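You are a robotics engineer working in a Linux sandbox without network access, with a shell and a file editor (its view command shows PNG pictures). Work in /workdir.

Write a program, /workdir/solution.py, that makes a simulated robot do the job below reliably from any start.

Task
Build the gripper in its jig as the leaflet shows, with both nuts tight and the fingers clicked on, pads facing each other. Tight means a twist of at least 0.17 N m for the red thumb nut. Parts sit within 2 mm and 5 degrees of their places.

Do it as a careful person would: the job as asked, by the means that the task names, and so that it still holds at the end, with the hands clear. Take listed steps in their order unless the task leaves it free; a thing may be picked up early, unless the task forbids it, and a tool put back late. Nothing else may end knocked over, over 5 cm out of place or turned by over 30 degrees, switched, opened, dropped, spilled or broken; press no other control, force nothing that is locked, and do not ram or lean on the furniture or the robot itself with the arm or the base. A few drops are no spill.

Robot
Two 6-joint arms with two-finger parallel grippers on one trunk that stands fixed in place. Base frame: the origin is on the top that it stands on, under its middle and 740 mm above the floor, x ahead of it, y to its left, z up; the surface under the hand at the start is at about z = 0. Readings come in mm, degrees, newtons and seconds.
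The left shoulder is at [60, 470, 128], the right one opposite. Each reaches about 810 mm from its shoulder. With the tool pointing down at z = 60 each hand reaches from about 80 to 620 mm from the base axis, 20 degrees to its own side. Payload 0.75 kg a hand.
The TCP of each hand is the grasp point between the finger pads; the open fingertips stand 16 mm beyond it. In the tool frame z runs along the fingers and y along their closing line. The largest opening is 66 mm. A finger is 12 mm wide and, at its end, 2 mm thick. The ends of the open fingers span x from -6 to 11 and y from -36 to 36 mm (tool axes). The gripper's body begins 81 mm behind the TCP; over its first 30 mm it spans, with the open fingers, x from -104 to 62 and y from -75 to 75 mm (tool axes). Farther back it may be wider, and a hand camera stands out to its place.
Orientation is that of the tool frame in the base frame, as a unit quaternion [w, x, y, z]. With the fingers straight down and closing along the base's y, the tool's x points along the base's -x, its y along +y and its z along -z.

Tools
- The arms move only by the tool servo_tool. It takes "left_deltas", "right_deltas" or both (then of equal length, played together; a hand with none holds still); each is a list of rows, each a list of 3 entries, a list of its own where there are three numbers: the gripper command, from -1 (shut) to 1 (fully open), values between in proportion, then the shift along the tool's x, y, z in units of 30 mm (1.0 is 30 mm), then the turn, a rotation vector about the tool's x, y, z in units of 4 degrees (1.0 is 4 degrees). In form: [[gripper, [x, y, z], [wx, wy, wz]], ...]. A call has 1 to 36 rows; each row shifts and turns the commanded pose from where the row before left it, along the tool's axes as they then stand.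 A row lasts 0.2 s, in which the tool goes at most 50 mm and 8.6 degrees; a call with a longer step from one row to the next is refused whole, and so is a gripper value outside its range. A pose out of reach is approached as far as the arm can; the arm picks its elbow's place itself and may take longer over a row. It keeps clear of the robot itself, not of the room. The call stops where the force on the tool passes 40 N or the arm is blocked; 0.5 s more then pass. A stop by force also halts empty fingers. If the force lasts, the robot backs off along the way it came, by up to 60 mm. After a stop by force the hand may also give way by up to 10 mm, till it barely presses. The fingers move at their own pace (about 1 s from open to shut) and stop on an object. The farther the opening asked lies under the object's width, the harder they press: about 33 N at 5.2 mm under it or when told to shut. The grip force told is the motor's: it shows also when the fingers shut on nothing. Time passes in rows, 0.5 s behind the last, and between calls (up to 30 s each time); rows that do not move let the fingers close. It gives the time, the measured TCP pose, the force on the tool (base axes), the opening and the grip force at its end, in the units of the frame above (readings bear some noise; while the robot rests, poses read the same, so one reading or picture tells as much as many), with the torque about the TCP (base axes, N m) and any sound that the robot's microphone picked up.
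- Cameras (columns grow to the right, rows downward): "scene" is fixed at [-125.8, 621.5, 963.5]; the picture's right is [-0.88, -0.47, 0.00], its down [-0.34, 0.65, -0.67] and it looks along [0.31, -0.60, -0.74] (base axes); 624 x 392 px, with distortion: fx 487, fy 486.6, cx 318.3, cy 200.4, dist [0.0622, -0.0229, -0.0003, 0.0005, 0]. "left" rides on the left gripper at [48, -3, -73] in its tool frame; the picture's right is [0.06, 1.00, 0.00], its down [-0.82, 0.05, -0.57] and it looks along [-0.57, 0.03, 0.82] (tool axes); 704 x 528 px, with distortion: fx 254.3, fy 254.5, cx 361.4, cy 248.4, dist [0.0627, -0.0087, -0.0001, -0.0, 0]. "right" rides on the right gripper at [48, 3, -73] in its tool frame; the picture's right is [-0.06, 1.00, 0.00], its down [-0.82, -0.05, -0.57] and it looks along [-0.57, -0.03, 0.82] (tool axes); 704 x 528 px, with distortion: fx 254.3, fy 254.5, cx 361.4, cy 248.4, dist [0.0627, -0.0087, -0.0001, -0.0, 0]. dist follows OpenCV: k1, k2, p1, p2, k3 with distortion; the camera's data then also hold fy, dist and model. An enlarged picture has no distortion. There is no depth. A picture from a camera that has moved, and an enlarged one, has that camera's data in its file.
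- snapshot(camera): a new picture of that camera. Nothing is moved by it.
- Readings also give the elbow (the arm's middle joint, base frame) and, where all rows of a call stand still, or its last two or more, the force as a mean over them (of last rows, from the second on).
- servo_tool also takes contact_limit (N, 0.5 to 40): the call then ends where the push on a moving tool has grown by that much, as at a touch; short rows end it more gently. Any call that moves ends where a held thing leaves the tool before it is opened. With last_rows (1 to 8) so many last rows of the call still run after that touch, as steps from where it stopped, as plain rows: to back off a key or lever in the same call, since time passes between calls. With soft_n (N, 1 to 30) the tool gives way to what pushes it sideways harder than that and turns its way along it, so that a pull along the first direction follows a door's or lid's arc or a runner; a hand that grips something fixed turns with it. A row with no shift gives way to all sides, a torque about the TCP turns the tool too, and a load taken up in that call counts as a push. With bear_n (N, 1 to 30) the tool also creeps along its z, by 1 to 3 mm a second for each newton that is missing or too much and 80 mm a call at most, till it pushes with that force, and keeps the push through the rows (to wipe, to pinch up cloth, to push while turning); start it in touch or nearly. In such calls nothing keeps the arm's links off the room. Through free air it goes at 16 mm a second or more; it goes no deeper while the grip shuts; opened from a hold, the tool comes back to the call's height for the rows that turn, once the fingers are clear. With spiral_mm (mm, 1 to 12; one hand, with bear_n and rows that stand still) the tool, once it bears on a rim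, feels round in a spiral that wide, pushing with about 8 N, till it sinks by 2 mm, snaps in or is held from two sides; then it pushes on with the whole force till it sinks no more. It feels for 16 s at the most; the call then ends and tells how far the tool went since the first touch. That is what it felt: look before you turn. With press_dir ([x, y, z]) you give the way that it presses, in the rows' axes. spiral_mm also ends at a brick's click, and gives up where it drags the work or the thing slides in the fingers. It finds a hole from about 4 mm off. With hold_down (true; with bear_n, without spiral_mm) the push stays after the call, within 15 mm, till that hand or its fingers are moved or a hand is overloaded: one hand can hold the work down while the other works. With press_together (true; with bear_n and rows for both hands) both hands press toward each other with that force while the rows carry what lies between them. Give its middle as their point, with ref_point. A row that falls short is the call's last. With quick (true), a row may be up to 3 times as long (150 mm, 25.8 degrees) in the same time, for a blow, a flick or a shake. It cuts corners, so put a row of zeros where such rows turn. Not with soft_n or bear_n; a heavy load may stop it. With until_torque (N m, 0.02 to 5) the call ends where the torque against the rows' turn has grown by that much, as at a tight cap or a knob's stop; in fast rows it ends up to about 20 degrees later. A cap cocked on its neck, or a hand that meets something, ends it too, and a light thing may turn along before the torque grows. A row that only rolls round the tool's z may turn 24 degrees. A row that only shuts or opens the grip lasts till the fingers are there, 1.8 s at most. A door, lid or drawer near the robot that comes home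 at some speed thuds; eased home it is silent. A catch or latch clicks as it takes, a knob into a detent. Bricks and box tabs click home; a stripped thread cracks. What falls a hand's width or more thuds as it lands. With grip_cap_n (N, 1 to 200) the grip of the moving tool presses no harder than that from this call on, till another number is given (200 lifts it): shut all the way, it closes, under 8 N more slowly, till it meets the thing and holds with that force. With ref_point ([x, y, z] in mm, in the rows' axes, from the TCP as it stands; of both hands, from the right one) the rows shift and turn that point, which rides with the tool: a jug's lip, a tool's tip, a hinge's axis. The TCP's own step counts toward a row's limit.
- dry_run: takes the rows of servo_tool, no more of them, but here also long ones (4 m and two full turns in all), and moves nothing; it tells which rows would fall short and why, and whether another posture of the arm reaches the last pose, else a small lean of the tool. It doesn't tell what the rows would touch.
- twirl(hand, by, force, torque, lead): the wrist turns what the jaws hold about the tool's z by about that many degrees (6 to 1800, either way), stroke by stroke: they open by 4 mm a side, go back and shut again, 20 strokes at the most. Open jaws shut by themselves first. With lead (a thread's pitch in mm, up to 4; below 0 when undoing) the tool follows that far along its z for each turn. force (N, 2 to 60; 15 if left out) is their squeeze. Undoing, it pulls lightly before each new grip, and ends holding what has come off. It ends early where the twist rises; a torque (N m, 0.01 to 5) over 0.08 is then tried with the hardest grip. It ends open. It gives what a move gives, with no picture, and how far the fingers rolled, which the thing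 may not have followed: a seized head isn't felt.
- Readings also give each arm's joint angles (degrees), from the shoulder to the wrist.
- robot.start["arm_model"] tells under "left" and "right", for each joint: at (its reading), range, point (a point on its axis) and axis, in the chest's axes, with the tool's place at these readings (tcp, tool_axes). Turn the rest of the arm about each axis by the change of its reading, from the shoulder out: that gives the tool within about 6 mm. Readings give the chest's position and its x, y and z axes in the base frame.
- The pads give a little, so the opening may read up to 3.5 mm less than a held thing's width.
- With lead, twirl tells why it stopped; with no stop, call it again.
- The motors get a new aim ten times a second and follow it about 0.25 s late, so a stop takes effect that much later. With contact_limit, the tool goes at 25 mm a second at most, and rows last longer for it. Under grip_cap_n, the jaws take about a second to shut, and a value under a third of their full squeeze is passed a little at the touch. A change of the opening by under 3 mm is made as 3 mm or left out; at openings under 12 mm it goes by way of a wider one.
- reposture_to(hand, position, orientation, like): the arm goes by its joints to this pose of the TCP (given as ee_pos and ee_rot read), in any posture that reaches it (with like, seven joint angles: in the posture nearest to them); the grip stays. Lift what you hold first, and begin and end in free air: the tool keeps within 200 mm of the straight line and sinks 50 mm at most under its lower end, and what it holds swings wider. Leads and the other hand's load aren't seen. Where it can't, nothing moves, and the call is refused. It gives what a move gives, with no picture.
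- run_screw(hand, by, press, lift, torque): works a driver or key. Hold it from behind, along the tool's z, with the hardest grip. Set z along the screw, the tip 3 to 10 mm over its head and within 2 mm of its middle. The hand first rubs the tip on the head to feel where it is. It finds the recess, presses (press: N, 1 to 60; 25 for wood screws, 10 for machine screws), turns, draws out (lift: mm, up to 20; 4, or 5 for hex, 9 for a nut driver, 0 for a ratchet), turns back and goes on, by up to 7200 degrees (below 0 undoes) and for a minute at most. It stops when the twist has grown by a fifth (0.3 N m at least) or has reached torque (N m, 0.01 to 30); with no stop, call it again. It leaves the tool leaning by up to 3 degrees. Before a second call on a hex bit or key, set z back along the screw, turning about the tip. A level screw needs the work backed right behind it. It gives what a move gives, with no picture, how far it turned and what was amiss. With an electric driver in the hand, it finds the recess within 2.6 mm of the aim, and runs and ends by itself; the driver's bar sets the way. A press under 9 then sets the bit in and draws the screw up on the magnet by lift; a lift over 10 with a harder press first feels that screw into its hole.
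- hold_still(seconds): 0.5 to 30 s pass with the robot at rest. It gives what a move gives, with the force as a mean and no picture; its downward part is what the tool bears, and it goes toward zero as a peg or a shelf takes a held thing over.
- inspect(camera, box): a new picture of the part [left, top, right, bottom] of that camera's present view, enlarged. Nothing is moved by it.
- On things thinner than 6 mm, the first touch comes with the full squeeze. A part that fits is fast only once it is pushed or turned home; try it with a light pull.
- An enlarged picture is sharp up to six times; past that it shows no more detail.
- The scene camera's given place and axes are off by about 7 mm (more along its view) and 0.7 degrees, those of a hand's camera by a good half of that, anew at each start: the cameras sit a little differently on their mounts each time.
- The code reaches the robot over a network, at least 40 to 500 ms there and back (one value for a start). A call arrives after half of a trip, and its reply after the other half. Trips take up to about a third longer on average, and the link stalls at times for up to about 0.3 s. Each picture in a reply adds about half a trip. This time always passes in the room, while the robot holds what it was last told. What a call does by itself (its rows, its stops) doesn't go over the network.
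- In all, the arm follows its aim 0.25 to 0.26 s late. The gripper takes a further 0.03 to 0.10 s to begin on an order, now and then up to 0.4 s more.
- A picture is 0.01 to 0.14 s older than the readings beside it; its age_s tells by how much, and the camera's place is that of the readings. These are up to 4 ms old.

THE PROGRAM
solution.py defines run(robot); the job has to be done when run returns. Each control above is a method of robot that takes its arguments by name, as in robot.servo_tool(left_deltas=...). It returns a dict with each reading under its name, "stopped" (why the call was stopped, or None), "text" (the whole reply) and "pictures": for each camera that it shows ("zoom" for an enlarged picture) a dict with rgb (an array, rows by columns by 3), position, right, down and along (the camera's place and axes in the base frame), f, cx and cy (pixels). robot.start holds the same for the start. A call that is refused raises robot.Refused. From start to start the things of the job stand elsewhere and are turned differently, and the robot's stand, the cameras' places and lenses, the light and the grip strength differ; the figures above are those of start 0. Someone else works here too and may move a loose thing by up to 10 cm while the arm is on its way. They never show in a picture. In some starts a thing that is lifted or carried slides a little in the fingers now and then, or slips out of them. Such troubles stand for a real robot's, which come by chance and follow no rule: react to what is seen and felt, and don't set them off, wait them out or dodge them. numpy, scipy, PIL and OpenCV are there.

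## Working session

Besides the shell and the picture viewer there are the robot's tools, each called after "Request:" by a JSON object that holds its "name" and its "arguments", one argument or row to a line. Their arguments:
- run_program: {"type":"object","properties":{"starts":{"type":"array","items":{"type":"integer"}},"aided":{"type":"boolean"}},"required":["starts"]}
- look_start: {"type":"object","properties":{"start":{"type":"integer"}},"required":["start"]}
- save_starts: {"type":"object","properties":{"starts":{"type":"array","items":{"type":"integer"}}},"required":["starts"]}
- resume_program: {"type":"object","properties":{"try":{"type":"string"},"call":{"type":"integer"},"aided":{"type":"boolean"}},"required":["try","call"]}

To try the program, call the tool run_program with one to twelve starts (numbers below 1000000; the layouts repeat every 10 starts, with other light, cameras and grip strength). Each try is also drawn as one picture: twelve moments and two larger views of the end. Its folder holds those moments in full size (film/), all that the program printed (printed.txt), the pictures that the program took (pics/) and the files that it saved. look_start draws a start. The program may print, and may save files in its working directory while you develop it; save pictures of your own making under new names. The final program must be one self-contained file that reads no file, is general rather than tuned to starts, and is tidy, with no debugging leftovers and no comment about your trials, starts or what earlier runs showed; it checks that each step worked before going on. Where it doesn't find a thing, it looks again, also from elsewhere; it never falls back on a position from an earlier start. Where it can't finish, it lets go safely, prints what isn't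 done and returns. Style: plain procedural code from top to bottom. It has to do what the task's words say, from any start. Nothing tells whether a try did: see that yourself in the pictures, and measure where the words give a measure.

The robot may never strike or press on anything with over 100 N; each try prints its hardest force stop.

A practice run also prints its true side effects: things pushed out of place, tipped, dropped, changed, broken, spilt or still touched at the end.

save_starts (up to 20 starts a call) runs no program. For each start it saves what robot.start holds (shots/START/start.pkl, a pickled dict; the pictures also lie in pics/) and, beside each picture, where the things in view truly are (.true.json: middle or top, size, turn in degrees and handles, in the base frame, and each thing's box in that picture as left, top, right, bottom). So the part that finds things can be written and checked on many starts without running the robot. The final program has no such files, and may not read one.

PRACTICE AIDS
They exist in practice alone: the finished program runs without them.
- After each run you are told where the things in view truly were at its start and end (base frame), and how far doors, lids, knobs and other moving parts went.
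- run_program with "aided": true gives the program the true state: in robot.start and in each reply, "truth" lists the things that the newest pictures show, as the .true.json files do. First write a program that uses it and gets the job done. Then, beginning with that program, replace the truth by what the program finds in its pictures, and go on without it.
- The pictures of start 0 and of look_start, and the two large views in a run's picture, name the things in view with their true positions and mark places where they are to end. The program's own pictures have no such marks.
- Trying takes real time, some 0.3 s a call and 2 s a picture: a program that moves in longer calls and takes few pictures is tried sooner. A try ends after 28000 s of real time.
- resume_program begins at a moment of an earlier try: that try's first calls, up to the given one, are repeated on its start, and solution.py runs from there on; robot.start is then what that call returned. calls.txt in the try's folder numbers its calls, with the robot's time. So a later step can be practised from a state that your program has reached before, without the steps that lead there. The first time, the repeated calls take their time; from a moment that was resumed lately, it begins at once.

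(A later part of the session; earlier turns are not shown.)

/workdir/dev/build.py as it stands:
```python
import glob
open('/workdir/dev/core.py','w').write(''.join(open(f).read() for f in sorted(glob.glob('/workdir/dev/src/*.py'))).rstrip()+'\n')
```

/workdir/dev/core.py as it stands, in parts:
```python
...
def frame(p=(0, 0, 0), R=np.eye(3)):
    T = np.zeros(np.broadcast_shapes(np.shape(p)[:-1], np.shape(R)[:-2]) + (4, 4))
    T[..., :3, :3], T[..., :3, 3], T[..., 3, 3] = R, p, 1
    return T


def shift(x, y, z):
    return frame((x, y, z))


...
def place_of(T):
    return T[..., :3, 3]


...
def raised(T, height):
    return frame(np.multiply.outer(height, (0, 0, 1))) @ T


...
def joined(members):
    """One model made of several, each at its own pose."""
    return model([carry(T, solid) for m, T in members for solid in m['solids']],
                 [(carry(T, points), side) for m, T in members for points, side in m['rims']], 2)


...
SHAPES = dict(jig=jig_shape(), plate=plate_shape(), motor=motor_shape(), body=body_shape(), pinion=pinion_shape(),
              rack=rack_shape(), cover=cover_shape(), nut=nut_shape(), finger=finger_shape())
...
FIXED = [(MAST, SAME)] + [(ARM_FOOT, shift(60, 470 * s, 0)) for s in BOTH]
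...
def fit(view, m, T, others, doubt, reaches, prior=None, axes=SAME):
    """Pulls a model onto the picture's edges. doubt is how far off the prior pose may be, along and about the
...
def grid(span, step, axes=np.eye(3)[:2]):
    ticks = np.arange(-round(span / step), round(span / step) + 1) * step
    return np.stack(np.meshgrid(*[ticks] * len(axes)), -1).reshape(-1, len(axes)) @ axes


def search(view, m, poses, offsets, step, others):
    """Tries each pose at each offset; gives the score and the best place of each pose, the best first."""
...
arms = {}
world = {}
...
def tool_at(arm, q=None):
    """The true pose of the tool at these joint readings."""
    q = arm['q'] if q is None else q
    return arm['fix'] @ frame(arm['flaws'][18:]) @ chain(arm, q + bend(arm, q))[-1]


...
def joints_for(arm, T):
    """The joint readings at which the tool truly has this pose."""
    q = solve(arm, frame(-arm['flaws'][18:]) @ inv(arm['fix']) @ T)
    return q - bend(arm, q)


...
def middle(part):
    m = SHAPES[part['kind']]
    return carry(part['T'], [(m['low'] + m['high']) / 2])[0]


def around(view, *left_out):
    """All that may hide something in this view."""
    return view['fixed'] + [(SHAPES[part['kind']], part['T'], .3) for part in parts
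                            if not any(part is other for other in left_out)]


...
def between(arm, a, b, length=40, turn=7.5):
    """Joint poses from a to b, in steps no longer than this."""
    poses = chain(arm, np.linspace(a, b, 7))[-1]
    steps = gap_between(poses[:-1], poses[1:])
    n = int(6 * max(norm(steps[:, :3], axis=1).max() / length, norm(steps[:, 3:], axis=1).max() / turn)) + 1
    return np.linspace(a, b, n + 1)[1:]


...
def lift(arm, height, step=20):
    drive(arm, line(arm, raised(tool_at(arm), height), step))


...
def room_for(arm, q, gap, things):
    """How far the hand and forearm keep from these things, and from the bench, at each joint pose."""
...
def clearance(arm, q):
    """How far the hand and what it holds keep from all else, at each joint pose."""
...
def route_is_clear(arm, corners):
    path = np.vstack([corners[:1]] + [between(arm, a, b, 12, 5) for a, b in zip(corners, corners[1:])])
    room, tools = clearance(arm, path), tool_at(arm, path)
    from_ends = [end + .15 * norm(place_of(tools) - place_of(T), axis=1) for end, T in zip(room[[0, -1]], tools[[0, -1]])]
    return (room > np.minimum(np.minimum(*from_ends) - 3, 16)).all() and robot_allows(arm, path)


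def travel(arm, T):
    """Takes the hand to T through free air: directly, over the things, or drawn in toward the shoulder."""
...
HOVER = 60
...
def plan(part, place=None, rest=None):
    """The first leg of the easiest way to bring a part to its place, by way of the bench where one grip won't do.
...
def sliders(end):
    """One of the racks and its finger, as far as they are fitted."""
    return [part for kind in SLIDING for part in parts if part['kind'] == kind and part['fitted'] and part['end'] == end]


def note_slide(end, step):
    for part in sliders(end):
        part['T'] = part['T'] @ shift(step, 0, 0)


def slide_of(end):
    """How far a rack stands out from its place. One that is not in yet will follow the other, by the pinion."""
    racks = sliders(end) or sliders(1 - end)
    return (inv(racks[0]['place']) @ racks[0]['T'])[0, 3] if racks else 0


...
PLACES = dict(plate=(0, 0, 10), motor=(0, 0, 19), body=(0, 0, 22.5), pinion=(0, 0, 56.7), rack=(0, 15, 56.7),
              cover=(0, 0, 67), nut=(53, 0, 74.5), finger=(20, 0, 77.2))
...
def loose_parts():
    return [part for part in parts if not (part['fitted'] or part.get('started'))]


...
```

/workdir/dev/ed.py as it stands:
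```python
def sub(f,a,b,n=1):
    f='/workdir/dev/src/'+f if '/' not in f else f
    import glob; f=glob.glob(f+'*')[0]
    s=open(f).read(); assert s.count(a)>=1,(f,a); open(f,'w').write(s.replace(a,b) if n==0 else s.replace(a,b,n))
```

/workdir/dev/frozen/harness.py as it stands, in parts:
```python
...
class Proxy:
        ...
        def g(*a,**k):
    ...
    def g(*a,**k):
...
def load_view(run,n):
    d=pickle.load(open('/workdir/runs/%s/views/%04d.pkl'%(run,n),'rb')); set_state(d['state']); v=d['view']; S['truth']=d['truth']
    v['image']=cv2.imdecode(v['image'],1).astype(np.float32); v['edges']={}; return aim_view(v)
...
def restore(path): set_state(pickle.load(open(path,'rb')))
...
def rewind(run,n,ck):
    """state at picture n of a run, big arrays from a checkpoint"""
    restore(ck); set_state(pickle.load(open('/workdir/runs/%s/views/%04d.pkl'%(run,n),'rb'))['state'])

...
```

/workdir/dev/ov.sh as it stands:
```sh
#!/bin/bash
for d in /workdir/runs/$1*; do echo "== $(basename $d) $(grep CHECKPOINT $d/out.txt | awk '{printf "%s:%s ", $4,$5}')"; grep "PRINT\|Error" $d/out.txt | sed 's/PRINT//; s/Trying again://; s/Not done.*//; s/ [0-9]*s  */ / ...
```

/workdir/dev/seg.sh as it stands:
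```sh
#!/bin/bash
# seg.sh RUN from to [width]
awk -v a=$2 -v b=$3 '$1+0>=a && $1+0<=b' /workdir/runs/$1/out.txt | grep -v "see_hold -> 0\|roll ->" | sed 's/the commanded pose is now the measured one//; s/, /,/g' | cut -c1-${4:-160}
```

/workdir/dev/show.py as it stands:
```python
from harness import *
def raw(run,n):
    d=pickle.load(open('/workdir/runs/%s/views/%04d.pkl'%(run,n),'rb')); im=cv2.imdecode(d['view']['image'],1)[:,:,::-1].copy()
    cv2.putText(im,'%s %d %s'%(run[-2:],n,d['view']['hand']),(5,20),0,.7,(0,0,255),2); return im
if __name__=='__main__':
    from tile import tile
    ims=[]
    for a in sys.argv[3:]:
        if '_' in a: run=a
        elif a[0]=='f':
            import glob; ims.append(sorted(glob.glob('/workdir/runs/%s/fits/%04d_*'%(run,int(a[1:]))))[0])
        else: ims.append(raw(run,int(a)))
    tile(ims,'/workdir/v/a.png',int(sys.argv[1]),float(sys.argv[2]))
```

Request:
{"name": "run_program", "arguments": {
  "starts": [31,33,34,36],
  "aided": true
}}

```text
start 31: the program ran to its end; ended at 1550 s after 920 calls; force stops 0; side effects: none; picture: runs/035_start31/film.png
truly, at the start (base frame, mm): mounting plate middle [51.0, 165.0, 36.0], turned 151.0 degrees; gripper motor middle [0.0, -191.0, 28.0], turned -61.0 degrees; gripper body middle [292.0, -360.0, 22.0], turned -180.0 degrees; brass pinion middle [80.0, 43.0, 10.0], turned 143.0 degrees; slotted cover middle [120.0, -263.0, 4.0], turned 85.0 degrees; toothed rack middle [77.0, -48.0, 16.0], turned -20.0 degrees; toothed rack middle [54.0, 263.0, 16.0], turned 134.0 degrees; red thumb nut middle [271.0, 139.0, 7.0], turned -46.0 degrees; gripper finger middle [289.0, -187.0, 6.0], turned 169.0 degrees; red thumb nut middle [175.0, 86.0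, 7.0], turned 144.0 degrees; gripper finger middle [49.0, -285.0, 6.0], turned 68.0 degrees
truly, at the end (base frame, mm): mounting plate middle [175.0, -50.0, 46.0], turned -90.0 degrees; gripper motor middle [175.0, -50.0, 47.0], turned -90.0 degrees; gripper body middle [175.0, -50.0, 45.0], turned -90.0 degrees; brass pinion middle [175.0, -50.0, 67.0], turned -121.0 degrees; slotted cover middle [175.0, -50.0, 71.0], turned 89.0 degrees; toothed rack middle [191.0, -50.0, 73.0], turned 90.0 degrees; toothed rack middle [160.0, -49.0, 73.0], turned -90.0 degrees; red thumb nut middle [175.0, -103.0, 82.0], turned 23.0 degrees; gripper finger middle [168.0, -30.0, 107.0], turned -90.0 degrees; red thumb nut middle [175.0, 3.0, 82.0], turned -117.0 degrees; gripper finger middle [183.0, -69.0, 107.0], turned 90.0 degrees; gripper leaflet middle [480.0, -43.0, 133.0], turned -90.0 degrees

start 33: the program ran to its end; ended at 1891 s after 1051 calls; force stops 0; side effects: none; picture: runs/035_start33/film.png
truly, at the start (base frame, mm): mounting plate middle [27.0, -285.0, 36.0], turned -129.0 degrees; gripper motor middle [226.0, -17.0, 28.0], turned -74.0 degrees; gripper body middle [14.0, 162.0, 22.0], turned 12.0 degrees; brass pinion middle [54.0, -172.0, 10.0], turned -108.0 degrees; slotted cover middle [183.0, 335.0, 4.0], turned -8.0 degrees; toothed rack middle [239.0, 189.0, 16.0], turned -6.0 degrees; toothed rack middle [253.0, -265.0, 16.0], turned 75.0 degrees; red thumb nut middle [227.0, -190.0, 7.0], turned 176.0 degrees; gripper finger middle [98.0, 239.0, 6.0], turned 15.0 degrees; red thumb nut middle [-109.0, 207.0, 7.0], turned -12.0 degrees; gripper finger middle [143.0, 91.0, 6.0], turned -69.0 degrees
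truly, at the end (base frame, mm): mounting plate middle [75.0, 0.0, 46.0], turned 90.0 degrees; gripper motor middle [75.0, 0.0, 47.0], turned 0.0 degrees; gripper body middle [75.0, 0.0, 45.0], turned -90.0 degrees; brass pinion middle [75.0, 0.0, 67.0], turned 90.0 degrees; slotted cover middle [75.0, 0.0, 71.0], turned -90.0 degrees; toothed rack middle [59.0, 0.0, 73.0], turned -90.0 degrees; toothed rack middle [90.0, -1.0, 73.0], turned 89.0 degrees; red thumb nut middle [75.0, -53.0, 82.0], turned -155.0 degrees; gripper finger middle [82.0, -20.0, 107.0], turned 90.0 degrees; red thumb nut middle [75.0, 53.0, 82.0], turned -158.0 degrees; gripper finger middle [67.0, 19.0, 107.0], turned -90.0 degrees; yellow plug middle [84.0, -606.0, 7.0], turned 90.0 degrees

start 34: the program ran to its end; ended at 445 s after 189 calls; force stops 0; side effects: none; picture: runs/035_start34/film.png
truly, at the start (base frame, mm): mounting plate middle [211.0, 126.0, 36.0], turned -112.0 degrees; gripper motor middle [-7.0, 255.0, 28.0], turned -170.0 degrees; gripper body middle [202.0, -215.0, 22.0], turned -101.0 degrees; brass pinion middle [86.0, -30.0, 10.0], turned 110.0 degrees; slotted cover middle [189.0, -409.0, 4.0], turned -91.0 degrees; toothed rack middle [57.0, 79.0, 16.0], turned 178.0 degrees; toothed rack middle [181.0, 275.0, 16.0], turned 174.0 degrees; red thumb nut middle [104.0, 230.0, 7.0], turned -47.0 degrees; gripper finger middle [287.0, -49.0, 6.0], turned -110.0 degrees; red thumb nut middle [121.0, -204.0, 7.0], turned -27.0 degrees; gripper finger middle [65.0, -289.0, 6.0], turned 36.0 degrees; gripper leaflet middle [473.0, -150.0, 133.0], turned -94.0 degrees
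truly, at the end (base frame, mm): mounting plate middle [180.0, 10.0, 51.0], turned -152.0 degrees; gripper motor middle [-7.0, 255.0, 28.0], turned -170.0 degrees; gripper body middle [202.0, -215.0, 22.0], turned -101.0 degrees; brass pinion middle [86.0, -30.0, 10.0], turned 110.0 degrees; slotted cover middle [189.0, -409.0, 4.0], turned -91.0 degrees; toothed rack middle [57.0, 79.0, 16.0], turned 178.0 degrees; toothed rack middle [181.0, 275.0, 16.0], turned 174.0 degrees; red thumb nut middle [104.0, 230.0, 7.0], turned -47.0 degrees; gripper finger middle [287.0, -49.0, 6.0], turned -110.0 degrees; red thumb nut middle [121.0, -204.0, 7.0], turned -27.0 degrees; gripper finger middle [65.0, -289.0, 6.0], turned 36.0 degrees; yellow plug middle [166.0, 555.0, 7.0], turned -90.0 degrees; gripper leaflet middle [473.0, -150.0, 133.0], turned -94.0 degrees

start 36: the program ran to its end; ended at 1685 s after 911 calls; force stops 0; side effects: none; picture: runs/035_start36/film.png
truly, at the start (base frame, mm): mounting plate middle [118.0, -219.0, 36.0], turned 87.0 degrees; gripper motor middle [236.0, -282.0, 28.0], turned -22.0 degrees; gripper body middle [75.0, 225.0, 22.0], turned 128.0 degrees; brass pinion middle [208.0, -23.0, 10.0], turned -134.0 degrees; slotted cover middle [213.0, 347.0, 4.0], turned -51.0 degrees; toothed rack middle [163.0, -348.0, 16.0], turned -86.0 degrees; toothed rack middle [272.0, -88.0, 16.0], turned 107.0 degrees; red thumb nut middle [219.0, 242.0, 7.0], turned 66.0 degrees; gripper finger middle [187.0, 53.0, 6.0], turned 133.0 degrees; red thumb nut middle [205.0, -135.0, 7.0], turned -141.0 degrees; gripper finger middle [233.0, 130.0, 6.0], turned -97.0 degrees
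truly, at the end (base frame, mm): mounting plate middle [75.0, 0.0, 46.0], turned -90.0 degrees; gripper motor middle [75.0, 0.0, 47.0], turned -90.0 degrees; gripper body middle [75.0, 0.0, 45.0], turned 90.0 degrees; brass pinion middle [75.0, 0.0, 67.0], turned 0.0 degrees; slotted cover middle [75.0, 0.0, 71.0], turned -90.0 degrees; toothed rack middle [91.0, 0.0, 73.0], turned 90.0 degrees; toothed rack middle [60.0, 1.0, 73.0], turned -90.0 degrees; red thumb nut middle [75.0, -53.0, 82.0], turned 164.0 degrees; gripper finger middle [68.0, 20.0, 107.0], turned -91.0 degrees; red thumb nut middle [75.0, 53.0, 82.0], turned -65.0 degrees; gripper finger middle [83.0, -19.0, 107.0], turned 89.0 degrees; yellow plug middle [84.0, -606.0, 7.0], turned 90.0 degrees
```

```bash
cd /workdir; dev/ov.sh 035; dev/seg.sh 035_start34 70 190 150 | grep -v "dry\|confirm" | head -30; grep -h "note_slide\|UNSURE" runs/035_start3[136]/out.txt | cut -c1-100
```

```text
== 035_start31 survey:73 plate0:158 motor0:196 body0:239 pinion0:278 rack0:318 rack1:379 cover0:417 nut0:525 nut1:700 finger0:801 finger1:880 
   the cover needs another grip @ 382
   the nut is not where it was @ 557
   the nut needs another grip @ 568 573
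   The gripper is built. @ 914
== 035_start33 survey:71 plate0:111 motor0:147 body0:193 pinion0:226 rack0:263 rack1:310 cover0:345 nut0:666 nut1:791 finger0:904 finger1:983 
   no clear way for the hand @ 346 350 354 371 388 405 409 426 443 460 477
   While freeing the hand: the arm fell short @ 358 362 366 370 375 379 383 387 392 396 400 404 413 417 421 425 430 434 438 442 447 451 455 459 464 468 472 476 481 485 489 493
   the nut needs another grip @ 501
   The gripper is built. @ 1045
== 035_start34 survey:87 
   the arm was stopped: stopped in row 6 (left hand): the held thing left the t @ 104
   Stopped, because a plate is nowhere to be seen.  @ 183
== 035_start36 survey:82 plate0:127 motor0:157 body0:202 pinion0:247 rack0:279 rack1:348 cover0:388 nut0:505 nut1:646 finger0:759 finger1:849 
   The gripper is built. @ 905
70 109s  calibrate_on_jig -> [[0.4,-0.3,0.1,-1.9,0.2,0.8,-1.3,-3.7,-3.3],[0.6,0.6,-0.4,-2.7,1.6,1.9,-1.3,0.2,0.3]] cpu 28
70 109s  seek -> body [198.0,-218.0,22.0] 0.79 est-truth [-3.9 -3.2  0.3] yaw -101.0 tilt 0 cpu 6
70 109s  seek -> plate [209.0,123.0,36.0] 0.79 est-truth [-2.1 -3.2  0.2] yaw -112.0 tilt 0 cpu 4
76 147s  seek -> cover [184.0,-412.0,3.0] 0.82 est-truth [-4.7 -3.5 -0.8] yaw -91.0 tilt 0 cpu 10
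76 147s  seek -> finger [284.0,-51.0,6.0] 0.77 est-truth [-2.8 -2.2  0. ] yaw -110.0 tilt 103 cpu 6
76 147s  seek -> finger [62.0,-289.0,6.0] 0.83 est-truth [-3.3 -0.4  0. ] yaw 36.0 tilt 103 cpu 4
76 147s  seek -> motor [-9.0,254.0,27.0] 0.80 est-truth [-2.5 -1.  -0.5] yaw -170.0 tilt 0 
79 169s  seek -> pinion [83.0,-31.0,9.0] 0.83 est-truth [-2.5 -1.3 -0.5] yaw 110.0 tilt 0 
79 169s  seek -> nut [117.0,-205.0,7.0] 0.86 est-truth [-3.8 -0.7 -0. ] yaw -27.0 tilt 0 
79 169s  seek -> nut [103.0,229.0,7.0] 0.86 est-truth [-1.4 -1.4  0. ] yaw -47.0 tilt 0 
84 194s  seek -> rack [180.0,272.0,16.0] 0.88 est-truth [-1.3 -2.7  0.3] yaw 174.0 tilt 0 cpu 17
87 215s  seek -> rack [55.0,76.0,16.0] 0.91 est-truth [-1.6 -2.6 -0.1] yaw 178.0 tilt 0 cpu 17
87 215s CHECKPOINT survey 87
87 215s  plan -> body right grip [0.0,0.0,20.0,0.0,180.0,0.0] w 48.0 c 0.4 lean 0/0 last False to [228.0,-280.0,0.0,0.0,0.0,60.0] 
87 215s hemmed_in -> body False 
87 215s  plan -> plate left grip [0.0,0.0,4.5,180.0,0.0,0.0] w 48.0 c 1.0 lean 0/0 last True to [172.5,-52.4,10.0,0.0,0.0,89.8] cpu 4
87 215s  pick 
91 228s   measure -> q 0.89 d [0.5,0.3,0.7,0.0,-0.3,0.1] est-truth [-1.8 -2.9  0.9] yaw -112.0 tilt 0 
96 235s   measure -> q 0.87 d [0.1,-0.0,0.1,0.0,-0.0,0.1] est-truth [-1.7 -2.9  1. ] yaw -112.0 tilt 0 
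98 239s   settle 2 [-0.32,-0.44,0.3,0.68,0.36,0.03]
102 245s  insert 
104 249s      ! servo_tool stopped in row 6 (left hand): the held thing left the tool;  []
104 249s   insert TROUBLE the arm was stopped: stopped in row 6 (left hand): the held thing left the tool; 
104 249s  PRINT Trying again: the arm was stopped: stopped in row 6 (left hand): the held thing left the tool; 
104 249s  recover 
106 252s  recover 
183 431s   seek TROUBLE a plate is nowhere to be seen
183 431s  fit_part TROUBLE a plate is nowhere to be seen
183 431s PRINT Stopped,because a plate is nowhere to be seen. Not done: fit the plate,fit the motor,fit the body,fit the pinion,fit the rack,fit the s
183 431s recover 
318 515s  note_slide -> end 0 by 0.4 now 0.4 est-truth [-0.2  1.6 -0.3] yaw -90.0 tilt 0 
324 527s  see_slide -> end 0 UNSURE 
328 532s   note_slide -> end 0 by -0.0 now 0.3 est-truth [-0.2  1.5 -0.3] yaw -90.0 tilt 0 
370 600s  note_slide -> end 1 by 1.7 now 2.1 est-truth [ 0.1  1.9 -0.3] yaw 90.0 tilt 0 
374 605s  see_slide -> end 0 UNSURE 
375 605s   note_slide -> end 1 by 0.9 now 2.9 est-truth [ 0.1  1.  -0.3] yaw 90.0 tilt 0 
379 612s   note_slide -> end 0 by 0.0 now 0.4 est-truth [-0.2  0.6 -0.3] yaw -90.0 tilt 0 
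755 1296s  see_slide -> end 0 UNSURE 
756 1296s   note_slide -> end 1 by -0.3 now 2.6 est-truth [ 0.1  1.3 -0.3] yaw 90.0 tilt 0 
760 1303s  see_slide -> end 0 UNSURE 
764 1311s  see_slide -> end 0 UNSURE 
768 1320s   note_slide -> end 0 by 0.9 now 1.3 est-truth [-0.2  1.4 -0.3] yaw -90.0 tilt 0 
801 1365s  note_slide -> end 0 by -0.6 now 0.7 est-truth [-0.2  1.9 -0.3] yaw -90.0 tilt 0 
834 1421s   note_slide -> end 0 by 0.2 now 0.8 est-truth [-0.2  2.  -0.3] yaw -90.0 tilt 0 
835 1421s  see_slide -> end 1 UNSURE 
839 1428s  see_slide -> end 1 UNSURE 
843 1437s   note_slide -> end 1 by -0.6 now 2.1 est-truth [ 0.1  1.8 -0.3] yaw 90.0 tilt 0 
880 1489s  note_slide -> end 1 by 2.0 now 4.1 est-truth [-0.9  1.8 -0.3] yaw 89.0 tilt 0 
884 1495s  note_slide -> end 0 by 1.7 now 2.5 est-truth [-0.2  1.7 -0.3] yaw -90.0 tilt 0 
885 1495s  note_slide -> end 1 by -0.1 now 4.0 est-truth [-0.9  1.9 -0.3] yaw 89.0 tilt 0 
906 1530s note_slide -> end 1 by -4.0 now 0.0 est-truth [-0.9  5.9 -0.3] yaw 89.0 tilt 0 
909 1531s note_slide -> end 1 by -0.2 now -0.2 est-truth [-0.9  1.1 -0.3] yaw 90.0 tilt 0 
913 1538s  note_slide -> end 0 by -1.9 now 0.7 est-truth [-0.2  1.9 -0.3] yaw -90.0 tilt 0 
914 1538s  note_slide -> end 1 by -0.1 now -0.3 est-truth [-0.9  1.2 -0.3] yaw 90.0 tilt 0 
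263 471s  note_slide -> end 0 by -0.0 now -0.0 est-truth [-1.2 -0.4 -0.3] yaw -90.0 tilt 0 
270 483s   note_slide -> end 0 by -0.1 now -0.1 est-truth [-1.2 -0.5 -0.3] yaw -90.0 tilt 0 
305 531s  note_slide -> end 1 by -2.0 now -2.2 est-truth [-1.9 -0.8 -0.3] yaw 90.0 tilt 0 
309 535s   note_slide -> end 0 by 0.0 now -0.1 est-truth [-1.2 -0.5 -0.3] yaw -90.0 tilt 0 
310 535s   note_slide -> end 1 by 0.9 now -1.3 est-truth [-1.9 -1.7 -0.3] yaw 90.0 tilt 0 
852 1574s  see_slide -> end 0 UNSURE 
853 1574s   note_slide -> end 1 by -0.8 now -2.0 est-truth [-1.9  0.1 -0.3] yaw 90.0 tilt 0 
857 1581s   note_slide -> end 0 by -0.2 now -0.4 est-truth [-2.2  0.2 -0.3] yaw -91.0 tilt 0 
904 1655s  note_slide -> end 0 by 2.0 now 1.7 est-truth [-2.2  0.3 -0.3] yaw -90.0 tilt 0 
939 1718s   note_slide -> end 0 by -0.1 now 1.5 est-truth [-2.2  0.1 -0.3] yaw -90.0 tilt 0 
940 1718s   note_slide -> end 1 by 2.2 now 0.2 est-truth [-1.9 -1.1 -0.3] yaw 90.0 tilt 0 
983 1783s  note_slide -> end 1 by 3.8 now 4.0 est-truth [-2.   0.  -0.3] yaw 89.0 tilt 0 
987 1789s  note_slide -> end 0 by 1.3 now 2.8 est-truth [-1.2  0.4 -0.3] yaw -90.0 tilt 0 
988 1789s  note_slide -> end 1 by 0.1 now 4.1 est-truth [-2.  -0.  -0.3] yaw 89.0 tilt 0 
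1007 1820s note_slide -> end 1 by -4.1 now 0.0 est-truth [-1.9  4.  -0.3] yaw 89.0 tilt 0 
1010 1821s note_slide -> end 1 by 0.1 now 0.1 est-truth [-1.9 -0.1 -0.3] yaw 90.0 tilt 0 
1014 1827s  note_slide -> end 0 by -0.3 now 2.5 est-truth [-1.2  0.1 -0.3] yaw -90.0 tilt 0 
1015 1827s  note_slide -> end 1 by 0.3 now 0.4 est-truth [-2.  -0.4 -0.3] yaw 90.0 tilt 0 
1035 1864s note_slide -> end 0 by -2.5 now 0.0 est-truth [-1.2 -2.4 -0.3] yaw -90.0 tilt 0 
1038 1865s note_slide -> end 0 by -0.8 now -0.8 est-truth [-1.2 -0.2 -0.3] yaw -90.0 tilt 0 
1044 1878s  note_slide -> end 0 by 0.1 now -0.7 est-truth [-1.2 -0.1 -0.3] yaw -90.0 tilt 0 
1045 1878s  note_slide -> end 1 by 0.0 now 0.4 est-truth [-2.  -0.4 -0.3] yaw 89.0 tilt 0 
279 536s  note_slide -> end 0 by 0.0 now 0.0 est-truth [ 1.8  2.6 -0.3] yaw -90.0 tilt 0 
287 549s  see_slide -> end 0 UNSURE 
291 555s  see_slide -> end 0 UNSURE 
295 562s   note_slide -> end 0 by -0.2 now -0.1 est-truth [ 1.8  2.4 -0.3] yaw -90.0 tilt 0 
332 622s  note_slide -> end 1 by 0.5 now 0.3 est-truth [ 1.1  2.  -0.3] yaw 90.0 tilt 0 
338 635s  see_slide -> end 0 UNSURE 
339 635s  see_slide -> end 1 UNSURE 
343 642s  see_slide -> end 0 UNSURE 
344 642s   note_slide -> end 1 by 0.1 now 0.4 est-truth [ 1.1  1.9 -0.3] yaw 90.0 tilt 0 
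348 651s   note_slide -> end 0 by -0.0 now -0.1 est-truth [ 1.8  2.4 -0.3] yaw -90.0 tilt 0 
706 1309s  see_slide -> end 0 UNSURE 
707 1309s  see_slide -> end 1 UNSURE 
711 1317s  see_slide -> end 0 UNSURE 
712 1317s   note_slide -> end 1 by -0.2 now 0.2 est-truth [ 1.1  2.1 -0.3] yaw 90.0 tilt 0 
716 1327s   note_slide -> end 0 by -0.0 now -0.1 est-truth [ 0.8  2.4 -0.3] yaw -90.0 tilt 0 
759 1400s  note_slide -> end 0 by -2.6 now -2.8 est-truth [ 1.8  1.8 -0.3] yaw -90.0 tilt 0 
795 1466s   note_slide -> end 0 by -0.0 now -2.8 est-truth [ 1.8  1.7 -0.3] yaw -90.0 tilt 0 
796 1466s  see_slide -> end 1 UNSURE 
800 1475s  see_slide -> end 1 UNSURE 
804 1484s  see_slide -> end 1 UNSURE 
808 1494s   note_slide -> end 1 by -2.7 now -2.5 est-truth [ 1.1  1.9 -0.3] yaw 90.0 tilt 0 
849 1558s  note_slide -> end 1 by 1.2 now -1.3 est-truth [ 1.1  1.7 -0.3] yaw 90.0 tilt 0 
855 1572s  note_slide -> end 0 by 0.1 now -2.7 est-truth [ 1.8  1.8 -0.3] yaw -90.0 tilt 0 
856 1572s see_slide -> end 1 UNSURE 
860 1581s see_slide -> end 1 UNSURE 
864 1590s see_slide -> end 1 UNSURE 
868 1600s  note_slide -> end 1 by -0.1 now -1.4 est-truth [ 1.1  1.7 -0.3] yaw 90.0 tilt 0 
887 1637s note_slide -> end 0 by 2.7 now 0.0 est-truth [ 1.8  4.5 -0.3] yaw -90.0 tilt 0 
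890 1638s note_slide -> end 0 by 0.2 now 0.2 est-truth [ 1.8  1.7 -0.3] yaw -90.0 tilt 0 
896 1652s  note_slide -> end 0 by 0.0 now 0.2 est-truth [ 1.8  1.8 -0.3] yaw -90.0 tilt 0 
897 1652s see_slide -> end 1 UNSURE 
901 1661s see_slide -> end 1 UNSURE 
905 1671s  note_slide -> end 1 by 0.7 now -0.7 est-truth [ 1.1  2.1 -0.3] yaw 90.0 tilt 0 
```

```bash
cd /workdir; grep -h "END cpu" runs/035*/out.txt; dev/seg.sh 035_start33 340 372 230 | head -50;  dev/seg.sh 035_start33 488 512 200; cd dev; python show.py 3 0.62 035_start36 287 291 295 796 856 868
```

```text
920 1550s END cpu 343
1051 1891s END cpu 506
189 445s END cpu 192
911 1685s END cpu 351
344 595s  anchor -> q 0.74 fix [-0.8,-1.0,-1.1,0.4,-0.2,-0.4] 
345 595s  misfit -> cover q 0.76 off [0.0,-0.3,-0.7,0.1,-0.1,-0.4] est-truth [-0.8 -1.2 -1.9] yaw -90.0 tilt 0 
345 595s CHECKPOINT cover0 345
346 595s  plan -> nut left grip [-4.9,0.0,3.9,-0.0,-168.0,-0.0] w 22.0 c 1.7 lean 12/12 last False to [224.0,192.0,0.0,0.0,0.0,-60.0] cpu 15
346 595s  pick 
346 595s   pick TROUBLE no clear way for the hand
346 595s  PRINT Trying again: no clear way for the hand
346 595s  recover 
349 621s  recover 
350 621s  plan -> nut left grip [4.9,0.0,3.9,179.0,0.0,18.8] w 22.0 c 1.7 lean 12/12 last False to [224.0,192.0,0.0,0.0,0.0,180.0] cpu 14
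350 621s  pick 
350 621s   pick TROUBLE no clear way for the hand
350 621s  PRINT Trying again: no clear way for the hand
350 621s  recover 
353 641s  recover 
354 641s  plan -> nut left grip [-2.0,0.0,2.4,0.0,168.0,0.0] w 22.0 c 1.7 lean 12/12 last False to [224.0,192.0,0.0,-0.0,-0.0,-150.0] cpu 16
354 641s  pick 
354 641s   pick TROUBLE no clear way for the hand
354 641s  PRINT Trying again: no clear way for the hand
354 641s  recover 
357 662s      ! servo_tool None ["left hand out of reach,approached as far as the arm can: row 2 (row 2: the arm would meet the robot's body; short by 18.0 mm and 2.0 degrees)"]
358 663s      ! servo_tool None ["left hand out of reach,approached as far as the arm can: row 1 (row 1: the arm would meet the robot's body; short by 9.0 mm and 1.0 degrees)"]
358 663s   PRINT While freeing the hand: the arm fell short
361 666s      ! servo_tool None ["left hand out of reach,approached as far as the arm can: row 1 (row 1: the arm would meet the robot's body; short by 11.0 mm and 1.0 degrees)"]
362 667s   PRINT While freeing the hand: the arm fell short
365 671s      ! servo_tool None ["left hand out of reach,approached as far as the arm can: row 3 (row 3: the arm would meet the robot's body; short by 8.0 mm and 1.0 degrees)"]
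366 672s   PRINT While freeing the hand: the arm fell short
369 676s      ! servo_tool None ["left hand out of reach,approached as far as the arm can: row 2 (row 2: the arm would meet the robot's body; short by 5.0 mm and 1.0 degrees)"]
370 676s   PRINT While freeing the hand: the arm fell short
370 676s  recover 
371 676s  plan -> nut left grip [2.0,0.0,2.4,-179.0,-0.0,18.8] w 22.0 c 1.7 lean 12/12 last False to [224.0,192.0,0.0,0.0,0.0,30.0] cpu 17
371 676s  pick 
371 676s   pick TROUBLE no clear way for the hand
371 676s  PRINT Trying again: no clear way for the hand
371 676s  recover 
488 947s      ! servo_tool None ["left hand out of reach,approached as far as the arm can: row 3 (row 3: the arm would meet the robot's body; short by 18.0 mm and 2.0 degrees)"]
489 948s   PRINT While freeing the hand: the arm fell short
492 952s      ! servo_tool None ["left hand out of reach,approached as far as the arm can: row 2 (row 2: the arm would meet the robot's body; short by 20.0 mm and 2.0 degrees)"]
493 953s   PRINT While freeing the hand: the arm fell short
493 953s  recover 
494 953s  plan -> nut left grip [-6.0,0.0,5.0,-0.0,-156.0,-0.0] w 22.0 c 1.6 lean 24/24 last False to [224.0,192.0,0.0,0.0,0.0,0.0] cpu 16
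494 953s  pick 
501 982s   measure -> q 0.86 d [-1.6,-0.8,-2.1,0.0,0.0,0.6] est-truth [ 0.7  2.8 -2.2] yaw -12.0 tilt 0 
501 982s   pick TROUBLE the nut needs another grip
501 982s  PRINT Trying again: the nut needs another grip
501 982s  recover 
503 985s  recover 
504 985s  plan -> nut left grip [4.4,0.0,8.7,176.1,0.0,37.4] w 22.0 c 1.9 lean 24/24 last False to [224.0,192.0,0.0,0.0,0.0,180.0] cpu 16
504 985s  pick 
507 1003s   measure -> q 0.85 d [0.1,-0.2,-0.9,-0.0,0.0,0.4] est-truth [ 0.8  2.6 -3.1] yaw -12.0 tilt 0 
512 1010s   measure -> q 0.81 d [0.0,-0.2,0.4,0.0,-0.0,-0.0] est-truth [ 0.8  2.5 -2.6] yaw -12.0 tilt 0 
```

View /workdir/v/a.png

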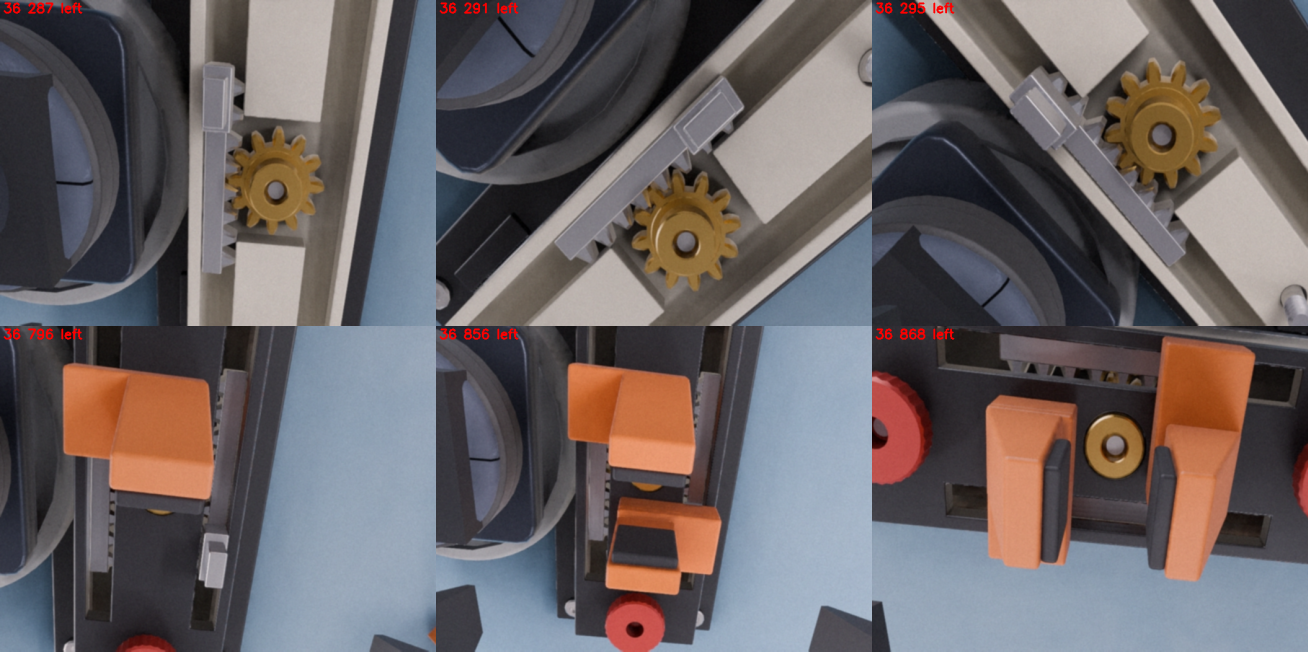

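```bash
cd /workdir/dev; cat > t32.py <<'E'
from harness import *
import glob
for run in ('035_start31','035_start36'):
  for l in open('../runs/%s/out.txt'%run):
    if 'UNSURE' not in l: continue
    n=int(l.split()[0]); end=int(l.split()[5])
    v=load_view(run,n); g=sliders(end); base=g[0]['T']; m=joined([(SHAPES[p['kind']],inv(base)@p['T']) for p in g]); others=around(v,*g)
    m['length']=m['length']*np.where(np.abs(m['D'][:,0])<.7,1,.03)
    fits=[fit(v,m,base@shift(s,0,0),others,(.7,.3,.4,.1,.1,.1),(3,2),axes=base) for s in range(-10,11)]
    st,sc=np.array([((inv(base)@T)[0,3],q) for T,q,_ in fits]).T; s=st[sc.argmax()]
    print(run[-2:],n,end,'now %.1f best %.2f next %.2f'%(slide_of(end)+s,sc.max(),sc[np.abs(st-s)>1.5].max()))
E
python t32.py; cat > t33.py <<'E'
from harness import *
rewind('035_start33',345,'/workdir/runs/035_start33/ck_cover0.pkl'); restore('/workdir/runs/035_start33/ck_cover0.pkl')
core.robot_allows=lambda a,p:True
nut=[p for p in loose_parts() if p['kind']=='nut' and middle(p)[0]<0][0]
arm,grip,T,_,_=plan(nut,world['jig']@shift(*PLACES['nut']))
T=raised(T@grip['tool'],HOVER); print([ (a['hand'],a['busy'],a['q'].round(),place_of(tool_at(a)).round()) for a in arms.values()],joints_for(arm,T).round())
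def ric(arm,corners):
    path = np.vstack([corners[:1]] + [between(arm, a, b, 12, 5) for a, b in zip(corners, corners[1:])])
    room, tools = clearance(arm, path), tool_at(arm, path)
    from_ends = [end + .15 * norm(place_of(tools) - place_of(T), axis=1) for end, T in zip(room[[0, -1]], tools[[0, -1]])]
    m=room-np.minimum(np.minimum(*from_ends) - 3, 16); i=m.argmin()
    print(len(path),'ends',room[[0,-1]].round(),'worst',i,m[i].round(),room[i].round(),place_of(tools[i]).round(),path[i].round(),[x.round() for x in room_for(arm,path[i],66,FIXED[:1])]); return False
core.route_is_clear=ric; core.make_way=lambda a:None
try: travel(arm,T)
except Trouble: pass
E
python t33.py
```

```text
31 324 0 now 0.4 best 0.86 next 0.76
31 374 0 now 0.4 best 0.83 next 0.74
31 755 0 now 1.0 best 0.87 next 0.79
31 760 0 now 1.4 best 0.75 next 0.65
31 764 0 now 1.6 best 0.84 next 0.76
31 835 1 now 2.5 best 0.85 next 0.66
31 839 1 now 1.9 best 0.70 next 0.70
36 287 0 now -0.1 best 0.78 next 0.76
36 291 0 now -0.1 best 0.84 next 0.75
36 338 0 now -0.2 best 0.82 next 0.70
36 339 1 now 0.4 best 0.84 next 0.74
36 343 0 now -0.1 best 0.88 next 0.77
36 706 0 now 3.9 best 0.70 next 0.69
36 707 1 now -5.7 best 0.76 next 0.75
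36 711 0 now -0.3 best 0.86 next 0.74
36 796 1 now -8.6 best 0.71 next 0.68
36 800 1 now -2.7 best 0.76 next 0.73
36 804 1 now -2.6 best 0.75 next 0.75
36 856 1 now -1.4 best 0.69 next 0.64
36 860 1 now 1.9 best 0.67 next 0.66
36 864 1 now -1.3 best 0.70 next 0.59
36 897 1 now -0.7 best 0.68 next 0.65
36 901 1 now -10.3 best 0.66 next 0.61
[('left', True, array([-88.,  58.,  22.,  -0., 114.,   1.]), array([ 72., -42., 150.])), ('right', False, array([ 21., -18., 105.,   4.,  91.,  -2.]), array([ 250., -392.,  238.]))] [-116.    5.  117.  -13.   53. -121.]
35 ends [20. 43.] worst 12 -38.0 -22.0 [-24.   5. 144.] [-98.  39.  56.  -5.  92. -42.] [np.float64(-22.0), np.float64(128.0)]
40 ends [20. 43.] worst 13 -38.0 -22.0 [-29.  21. 180.] [-99.  35.  55.  -4.  96. -47.] [np.float64(-22.0), np.float64(164.0)]
45 ends [20. 43.] worst 16 -39.0 -23.0 [-25.  22. 171.] [-98.  40.  50.  -4. 103. -46.] [np.float64(-23.0), np.float64(152.0)]
47 ends [20. 43.] worst 16 -38.0 -22.0 [-42.  47. 215.] [-101.   32.   54.   -5.  102.  -58.] [np.float64(-22.0), np.float64(197.0)]
52 ends [20. 43.] worst 17 -36.0 -20.0 [-44.  57. 255.] [-101.   29.   51.   -5.  106.  -61.] [np.float64(-20.0), np.float64(238.0)]
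46 ends [20. 43.] worst 19 -3.0 13.0 [ 16.  93. 176.] [-95.  21.  77.  -3.  91. -29.] [np.float64(13.0), np.float64(159.0)]
58 ends [20. 43.] worst 2 -2.0 14.0 [ 71. -32. 141.] [-88.  61.  19.   0. 119.   1.] [np.float64(14.0), np.float64(125.0)]
51 ends [20. 43.] worst 3 -9.0 7.0 [ 71. -33. 118.] [-88.  64.  19.   0. 119.   1.] [np.float64(7.0), np.float64(103.0)]
61 ends [20. 43.] worst 3 -9.0 7.0 [ 71. -33. 118.] [-88.  64.  19.   0. 119.   1.] [np.float64(7.0), np.float64(103.0)]
```

```bash
cd /workdir/dev; cat > t32.py <<'E'
from harness import *
import glob
for run in ('035_start31','035_start36','035_start33'):
  for l in open('../runs/%s/out.txt'%run):
    if 'UNSURE' not in l: continue
    n=int(l.split()[0]); end=int(l.split()[5])
    v=load_view(run,n); g=sliders(end); base=g[0]['T']; m=joined([(SHAPES[p['kind']],inv(base)@p['T']) for p in g]); others=around(v,*g)
    out=''
    for w,step in ((1,.7),(.03,.5),(.03,1)):
        m2=dict(m,length=m['length']*np.where(np.abs(m['D'][:,0])<.7,1,w))
        R=search(v,m2,[base@shift(s,0,0) for s in np.arange(-10,10.1,.5)],grid(.5,.5,base[:3,1:3].T),step,others)
        st,sc=np.array([((inv(base)@T)[0,3],q) for q,T in R]).T; s=st[sc.argmax()]
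        out+=' | now %.1f best %.3f ratio %.2f'%(slide_of(end)+s,sc.max(),sc[np.abs(st-s)>1.6].max()/sc.max())
    print(run[-2:],n,end,out)
E
python t32.py
```

```text
31 324 0  | now -0.1 best 0.384 ratio 0.87 | now 0.4 best 0.379 ratio 0.69 | now 0.4 best 0.401 ratio 0.76
31 374 0  | now 0.3 best 0.407 ratio 0.80 | now 0.3 best 0.372 ratio 0.72 | now -0.2 best 0.387 ratio 0.74
31 755 0  | now 0.4 best 0.396 ratio 0.80 | now 0.9 best 0.400 ratio 0.68 | now 0.4 best 0.451 ratio 0.64
31 760 0  | now 1.4 best 0.432 ratio 0.68 | now 0.9 best 0.480 ratio 0.33 | now 1.4 best 0.479 ratio 0.38
31 764 0  | now 1.4 best 0.349 ratio 0.75 | now 1.4 best 0.349 ratio 0.71 | now 1.4 best 0.306 ratio 0.83
31 835 1  | now 2.1 best 0.372 ratio 0.64 | now 2.1 best 0.407 ratio 0.38 | now 2.6 best 0.412 ratio 0.27
31 839 1  | now 2.1 best 0.378 ratio 0.77 | now 2.1 best 0.379 ratio 0.69 | now 2.1 best 0.348 ratio 0.63
36 287 0  | now 0.0 best 0.391 ratio 0.82 | now -0.5 best 0.355 ratio 0.83 | now 0.0 best 0.402 ratio 0.70
36 291 0  | now 0.0 best 0.412 ratio 0.76 | now 0.0 best 0.418 ratio 0.71 | now 0.0 best 0.431 ratio 0.68
36 338 0  | now -0.1 best 0.405 ratio 0.76 | now -0.1 best 0.397 ratio 0.69 | now -0.1 best 0.388 ratio 0.76
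36 339 1  | now 0.3 best 0.393 ratio 0.82 | now 0.3 best 0.396 ratio 0.73 | now 0.3 best 0.392 ratio 0.82
36 343 0  | now -0.1 best 0.393 ratio 0.73 | now -0.1 best 0.409 ratio 0.64 | now -0.1 best 0.415 ratio 0.68
36 706 0  | now -0.1 best 0.380 ratio 0.71 | now -0.1 best 0.397 ratio 0.46 | now -0.1 best 0.364 ratio 0.36
36 707 1  | now -0.1 best 0.391 ratio 0.67 | now -0.1 best 0.466 ratio 0.46 | now -0.1 best 0.472 ratio 0.41
36 711 0  | now -0.1 best 0.356 ratio 0.87 | now -0.1 best 0.369 ratio 0.76 | now -0.1 best 0.361 ratio 0.79
36 796 1  | now -2.8 best 0.428 ratio 0.68 | now -2.8 best 0.481 ratio 0.41 | now -2.8 best 0.473 ratio 0.45
36 800 1  | now -2.3 best 0.440 ratio 0.51 | now -2.8 best 0.495 ratio 0.33 | now -2.8 best 0.489 ratio 0.37
36 804 1  | now -2.3 best 0.373 ratio 0.80 | now -2.3 best 0.311 ratio 0.74 | now -2.3 best 0.380 ratio 0.65
36 856 1  | now -1.3 best 0.451 ratio 0.50 | now -1.3 best 0.418 ratio 0.44 | now -1.3 best 0.477 ratio 0.46
36 860 1  | now -1.3 best 0.440 ratio 0.47 | now -1.3 best 0.430 ratio 0.48 | now -1.3 best 0.439 ratio 0.36
36 864 1  | now -1.3 best 0.412 ratio 0.57 | now -1.3 best 0.390 ratio 0.48 | now -1.3 best 0.409 ratio 0.42
36 897 1  | now -0.9 best 0.457 ratio 0.48 | now -0.9 best 0.421 ratio 0.49 | now -0.9 best 0.460 ratio 0.50
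36 901 1  | now -1.4 best 0.436 ratio 0.45 | now -1.4 best 0.429 ratio 0.49 | now -1.4 best 0.440 ratio 0.35
33 852 0  | now -0.6 best 0.412 ratio 0.80 | now -0.6 best 0.430 ratio 0.57 | now -1.1 best 0.446 ratio 0.59
```

```bash
cd /workdir/dev; cat > e6.py <<'E'
from ed import sub
sub('j_handle', '''    fits = [fit(view, m, base @ shift(step, 0, 0), others, (.7, .3, .4, .1, .1, .1), (3, 2), axes=base) for step in range(-10, 11)]
    steps, scores = np.array([((inv(base) @ T)[0, 3], quality) for T, quality, _ in fits]).T
    step = steps[scores.argmax()]
    sure = scores.max() > max(.6, scores[np.abs(steps - step) > 1.5].max() + .1)
    if sure:
        note_slide(end, step)
    return sure
''', '''    m['length'] *= np.where(np.abs(m['D'][:, 0]) < .7, 1, .03)  # edges along the slide tell nothing
    results = search(view, m, base @ frame(grid(10, .5, np.eye(3)[:1])), grid(.5, .5, base[:3, 1:3].T), .5, others)
    rivals = [score for score, T in results if norm(place_of(T - results[0][1])) > 1.7]
    sure = bool(rivals) and results[0][0] > max(.25, rivals[0] / .85)
    if sure:
        T = fit(view, m, results[0][1], others, (.4, .3, .4, .1, .1, .1), (3, 2), axes=base)[0]
        note_slide(end, (inv(base) @ T)[0, 3])
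    return sure
''')
sub('g_', "def route_is_clear(arm, corners):", "def route_is_clear(arm, corners, margin):")
sub('g_', "np.minimum(np.minimum(*from_ends) - 3, 16)", "np.minimum(np.minimum(*from_ends) - 3, margin)")
sub('g_', '''               for height in (top + 20, max(top + 60, 200)) for near in (400, 300)]
    for route in routes:
        corners = [arm['q'], *route, joints_for(arm, T)]
        if route_is_clear(arm, corners):''', '''               for height in (top + 20, max(top + 60, 200)) for near in (400, 300, 220)]
    for margin, route in itertools.product((16, 7), routes):
        corners = [arm['q'], *route, joints_for(arm, T)]
        if route_is_clear(arm, corners, margin):''')
sub('k_', '''    if clearance(arm, arm['q']) < 20:
        lift(arm, HOVER, 12)
''', '''    here, above = clearance(arm, joints_for(arm, raised(tool_at(arm), np.array([0, HOVER]))))
    if here < min(20, above - 5):
        lift(arm, HOVER, 12)
''')
E
python e6.py; python build.py; for r in 034_start23 034_start26 035_start34; do ls ../runs/$r/views | awk '$1+0>97' | head -14 | tr '\n' ' '; echo; done; python show.py 3 0.62 035_start34 109 113 117 121 2>&1 | tail -1
```

```text
0103.pkl 0110.pkl 0115.pkl 0118.pkl 0121.pkl 0124.pkl 0127.pkl 0130.pkl 0133.pkl 0136.pkl 0141.pkl 0144.pkl 0147.pkl 0150.pkl 
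0104.pkl 0107.pkl 0110.pkl 0113.pkl 0116.pkl 0119.pkl 0122.pkl 0125.pkl 0131.pkl 0132.pkl 0136.pkl 0137.pkl 0146.pkl 0151.pkl 
0102.pkl 0111.pkl 0114.pkl 0120.pkl 0123.pkl 0126.pkl 0129.pkl 0132.pkl 0135.pkl 0138.pkl 0141.pkl 0146.pkl 0149.pkl 0154.pkl 
FileNotFoundError: [Errno 2] No such file or directory: '/workdir/runs/035_start34/views/0109.pkl'
```

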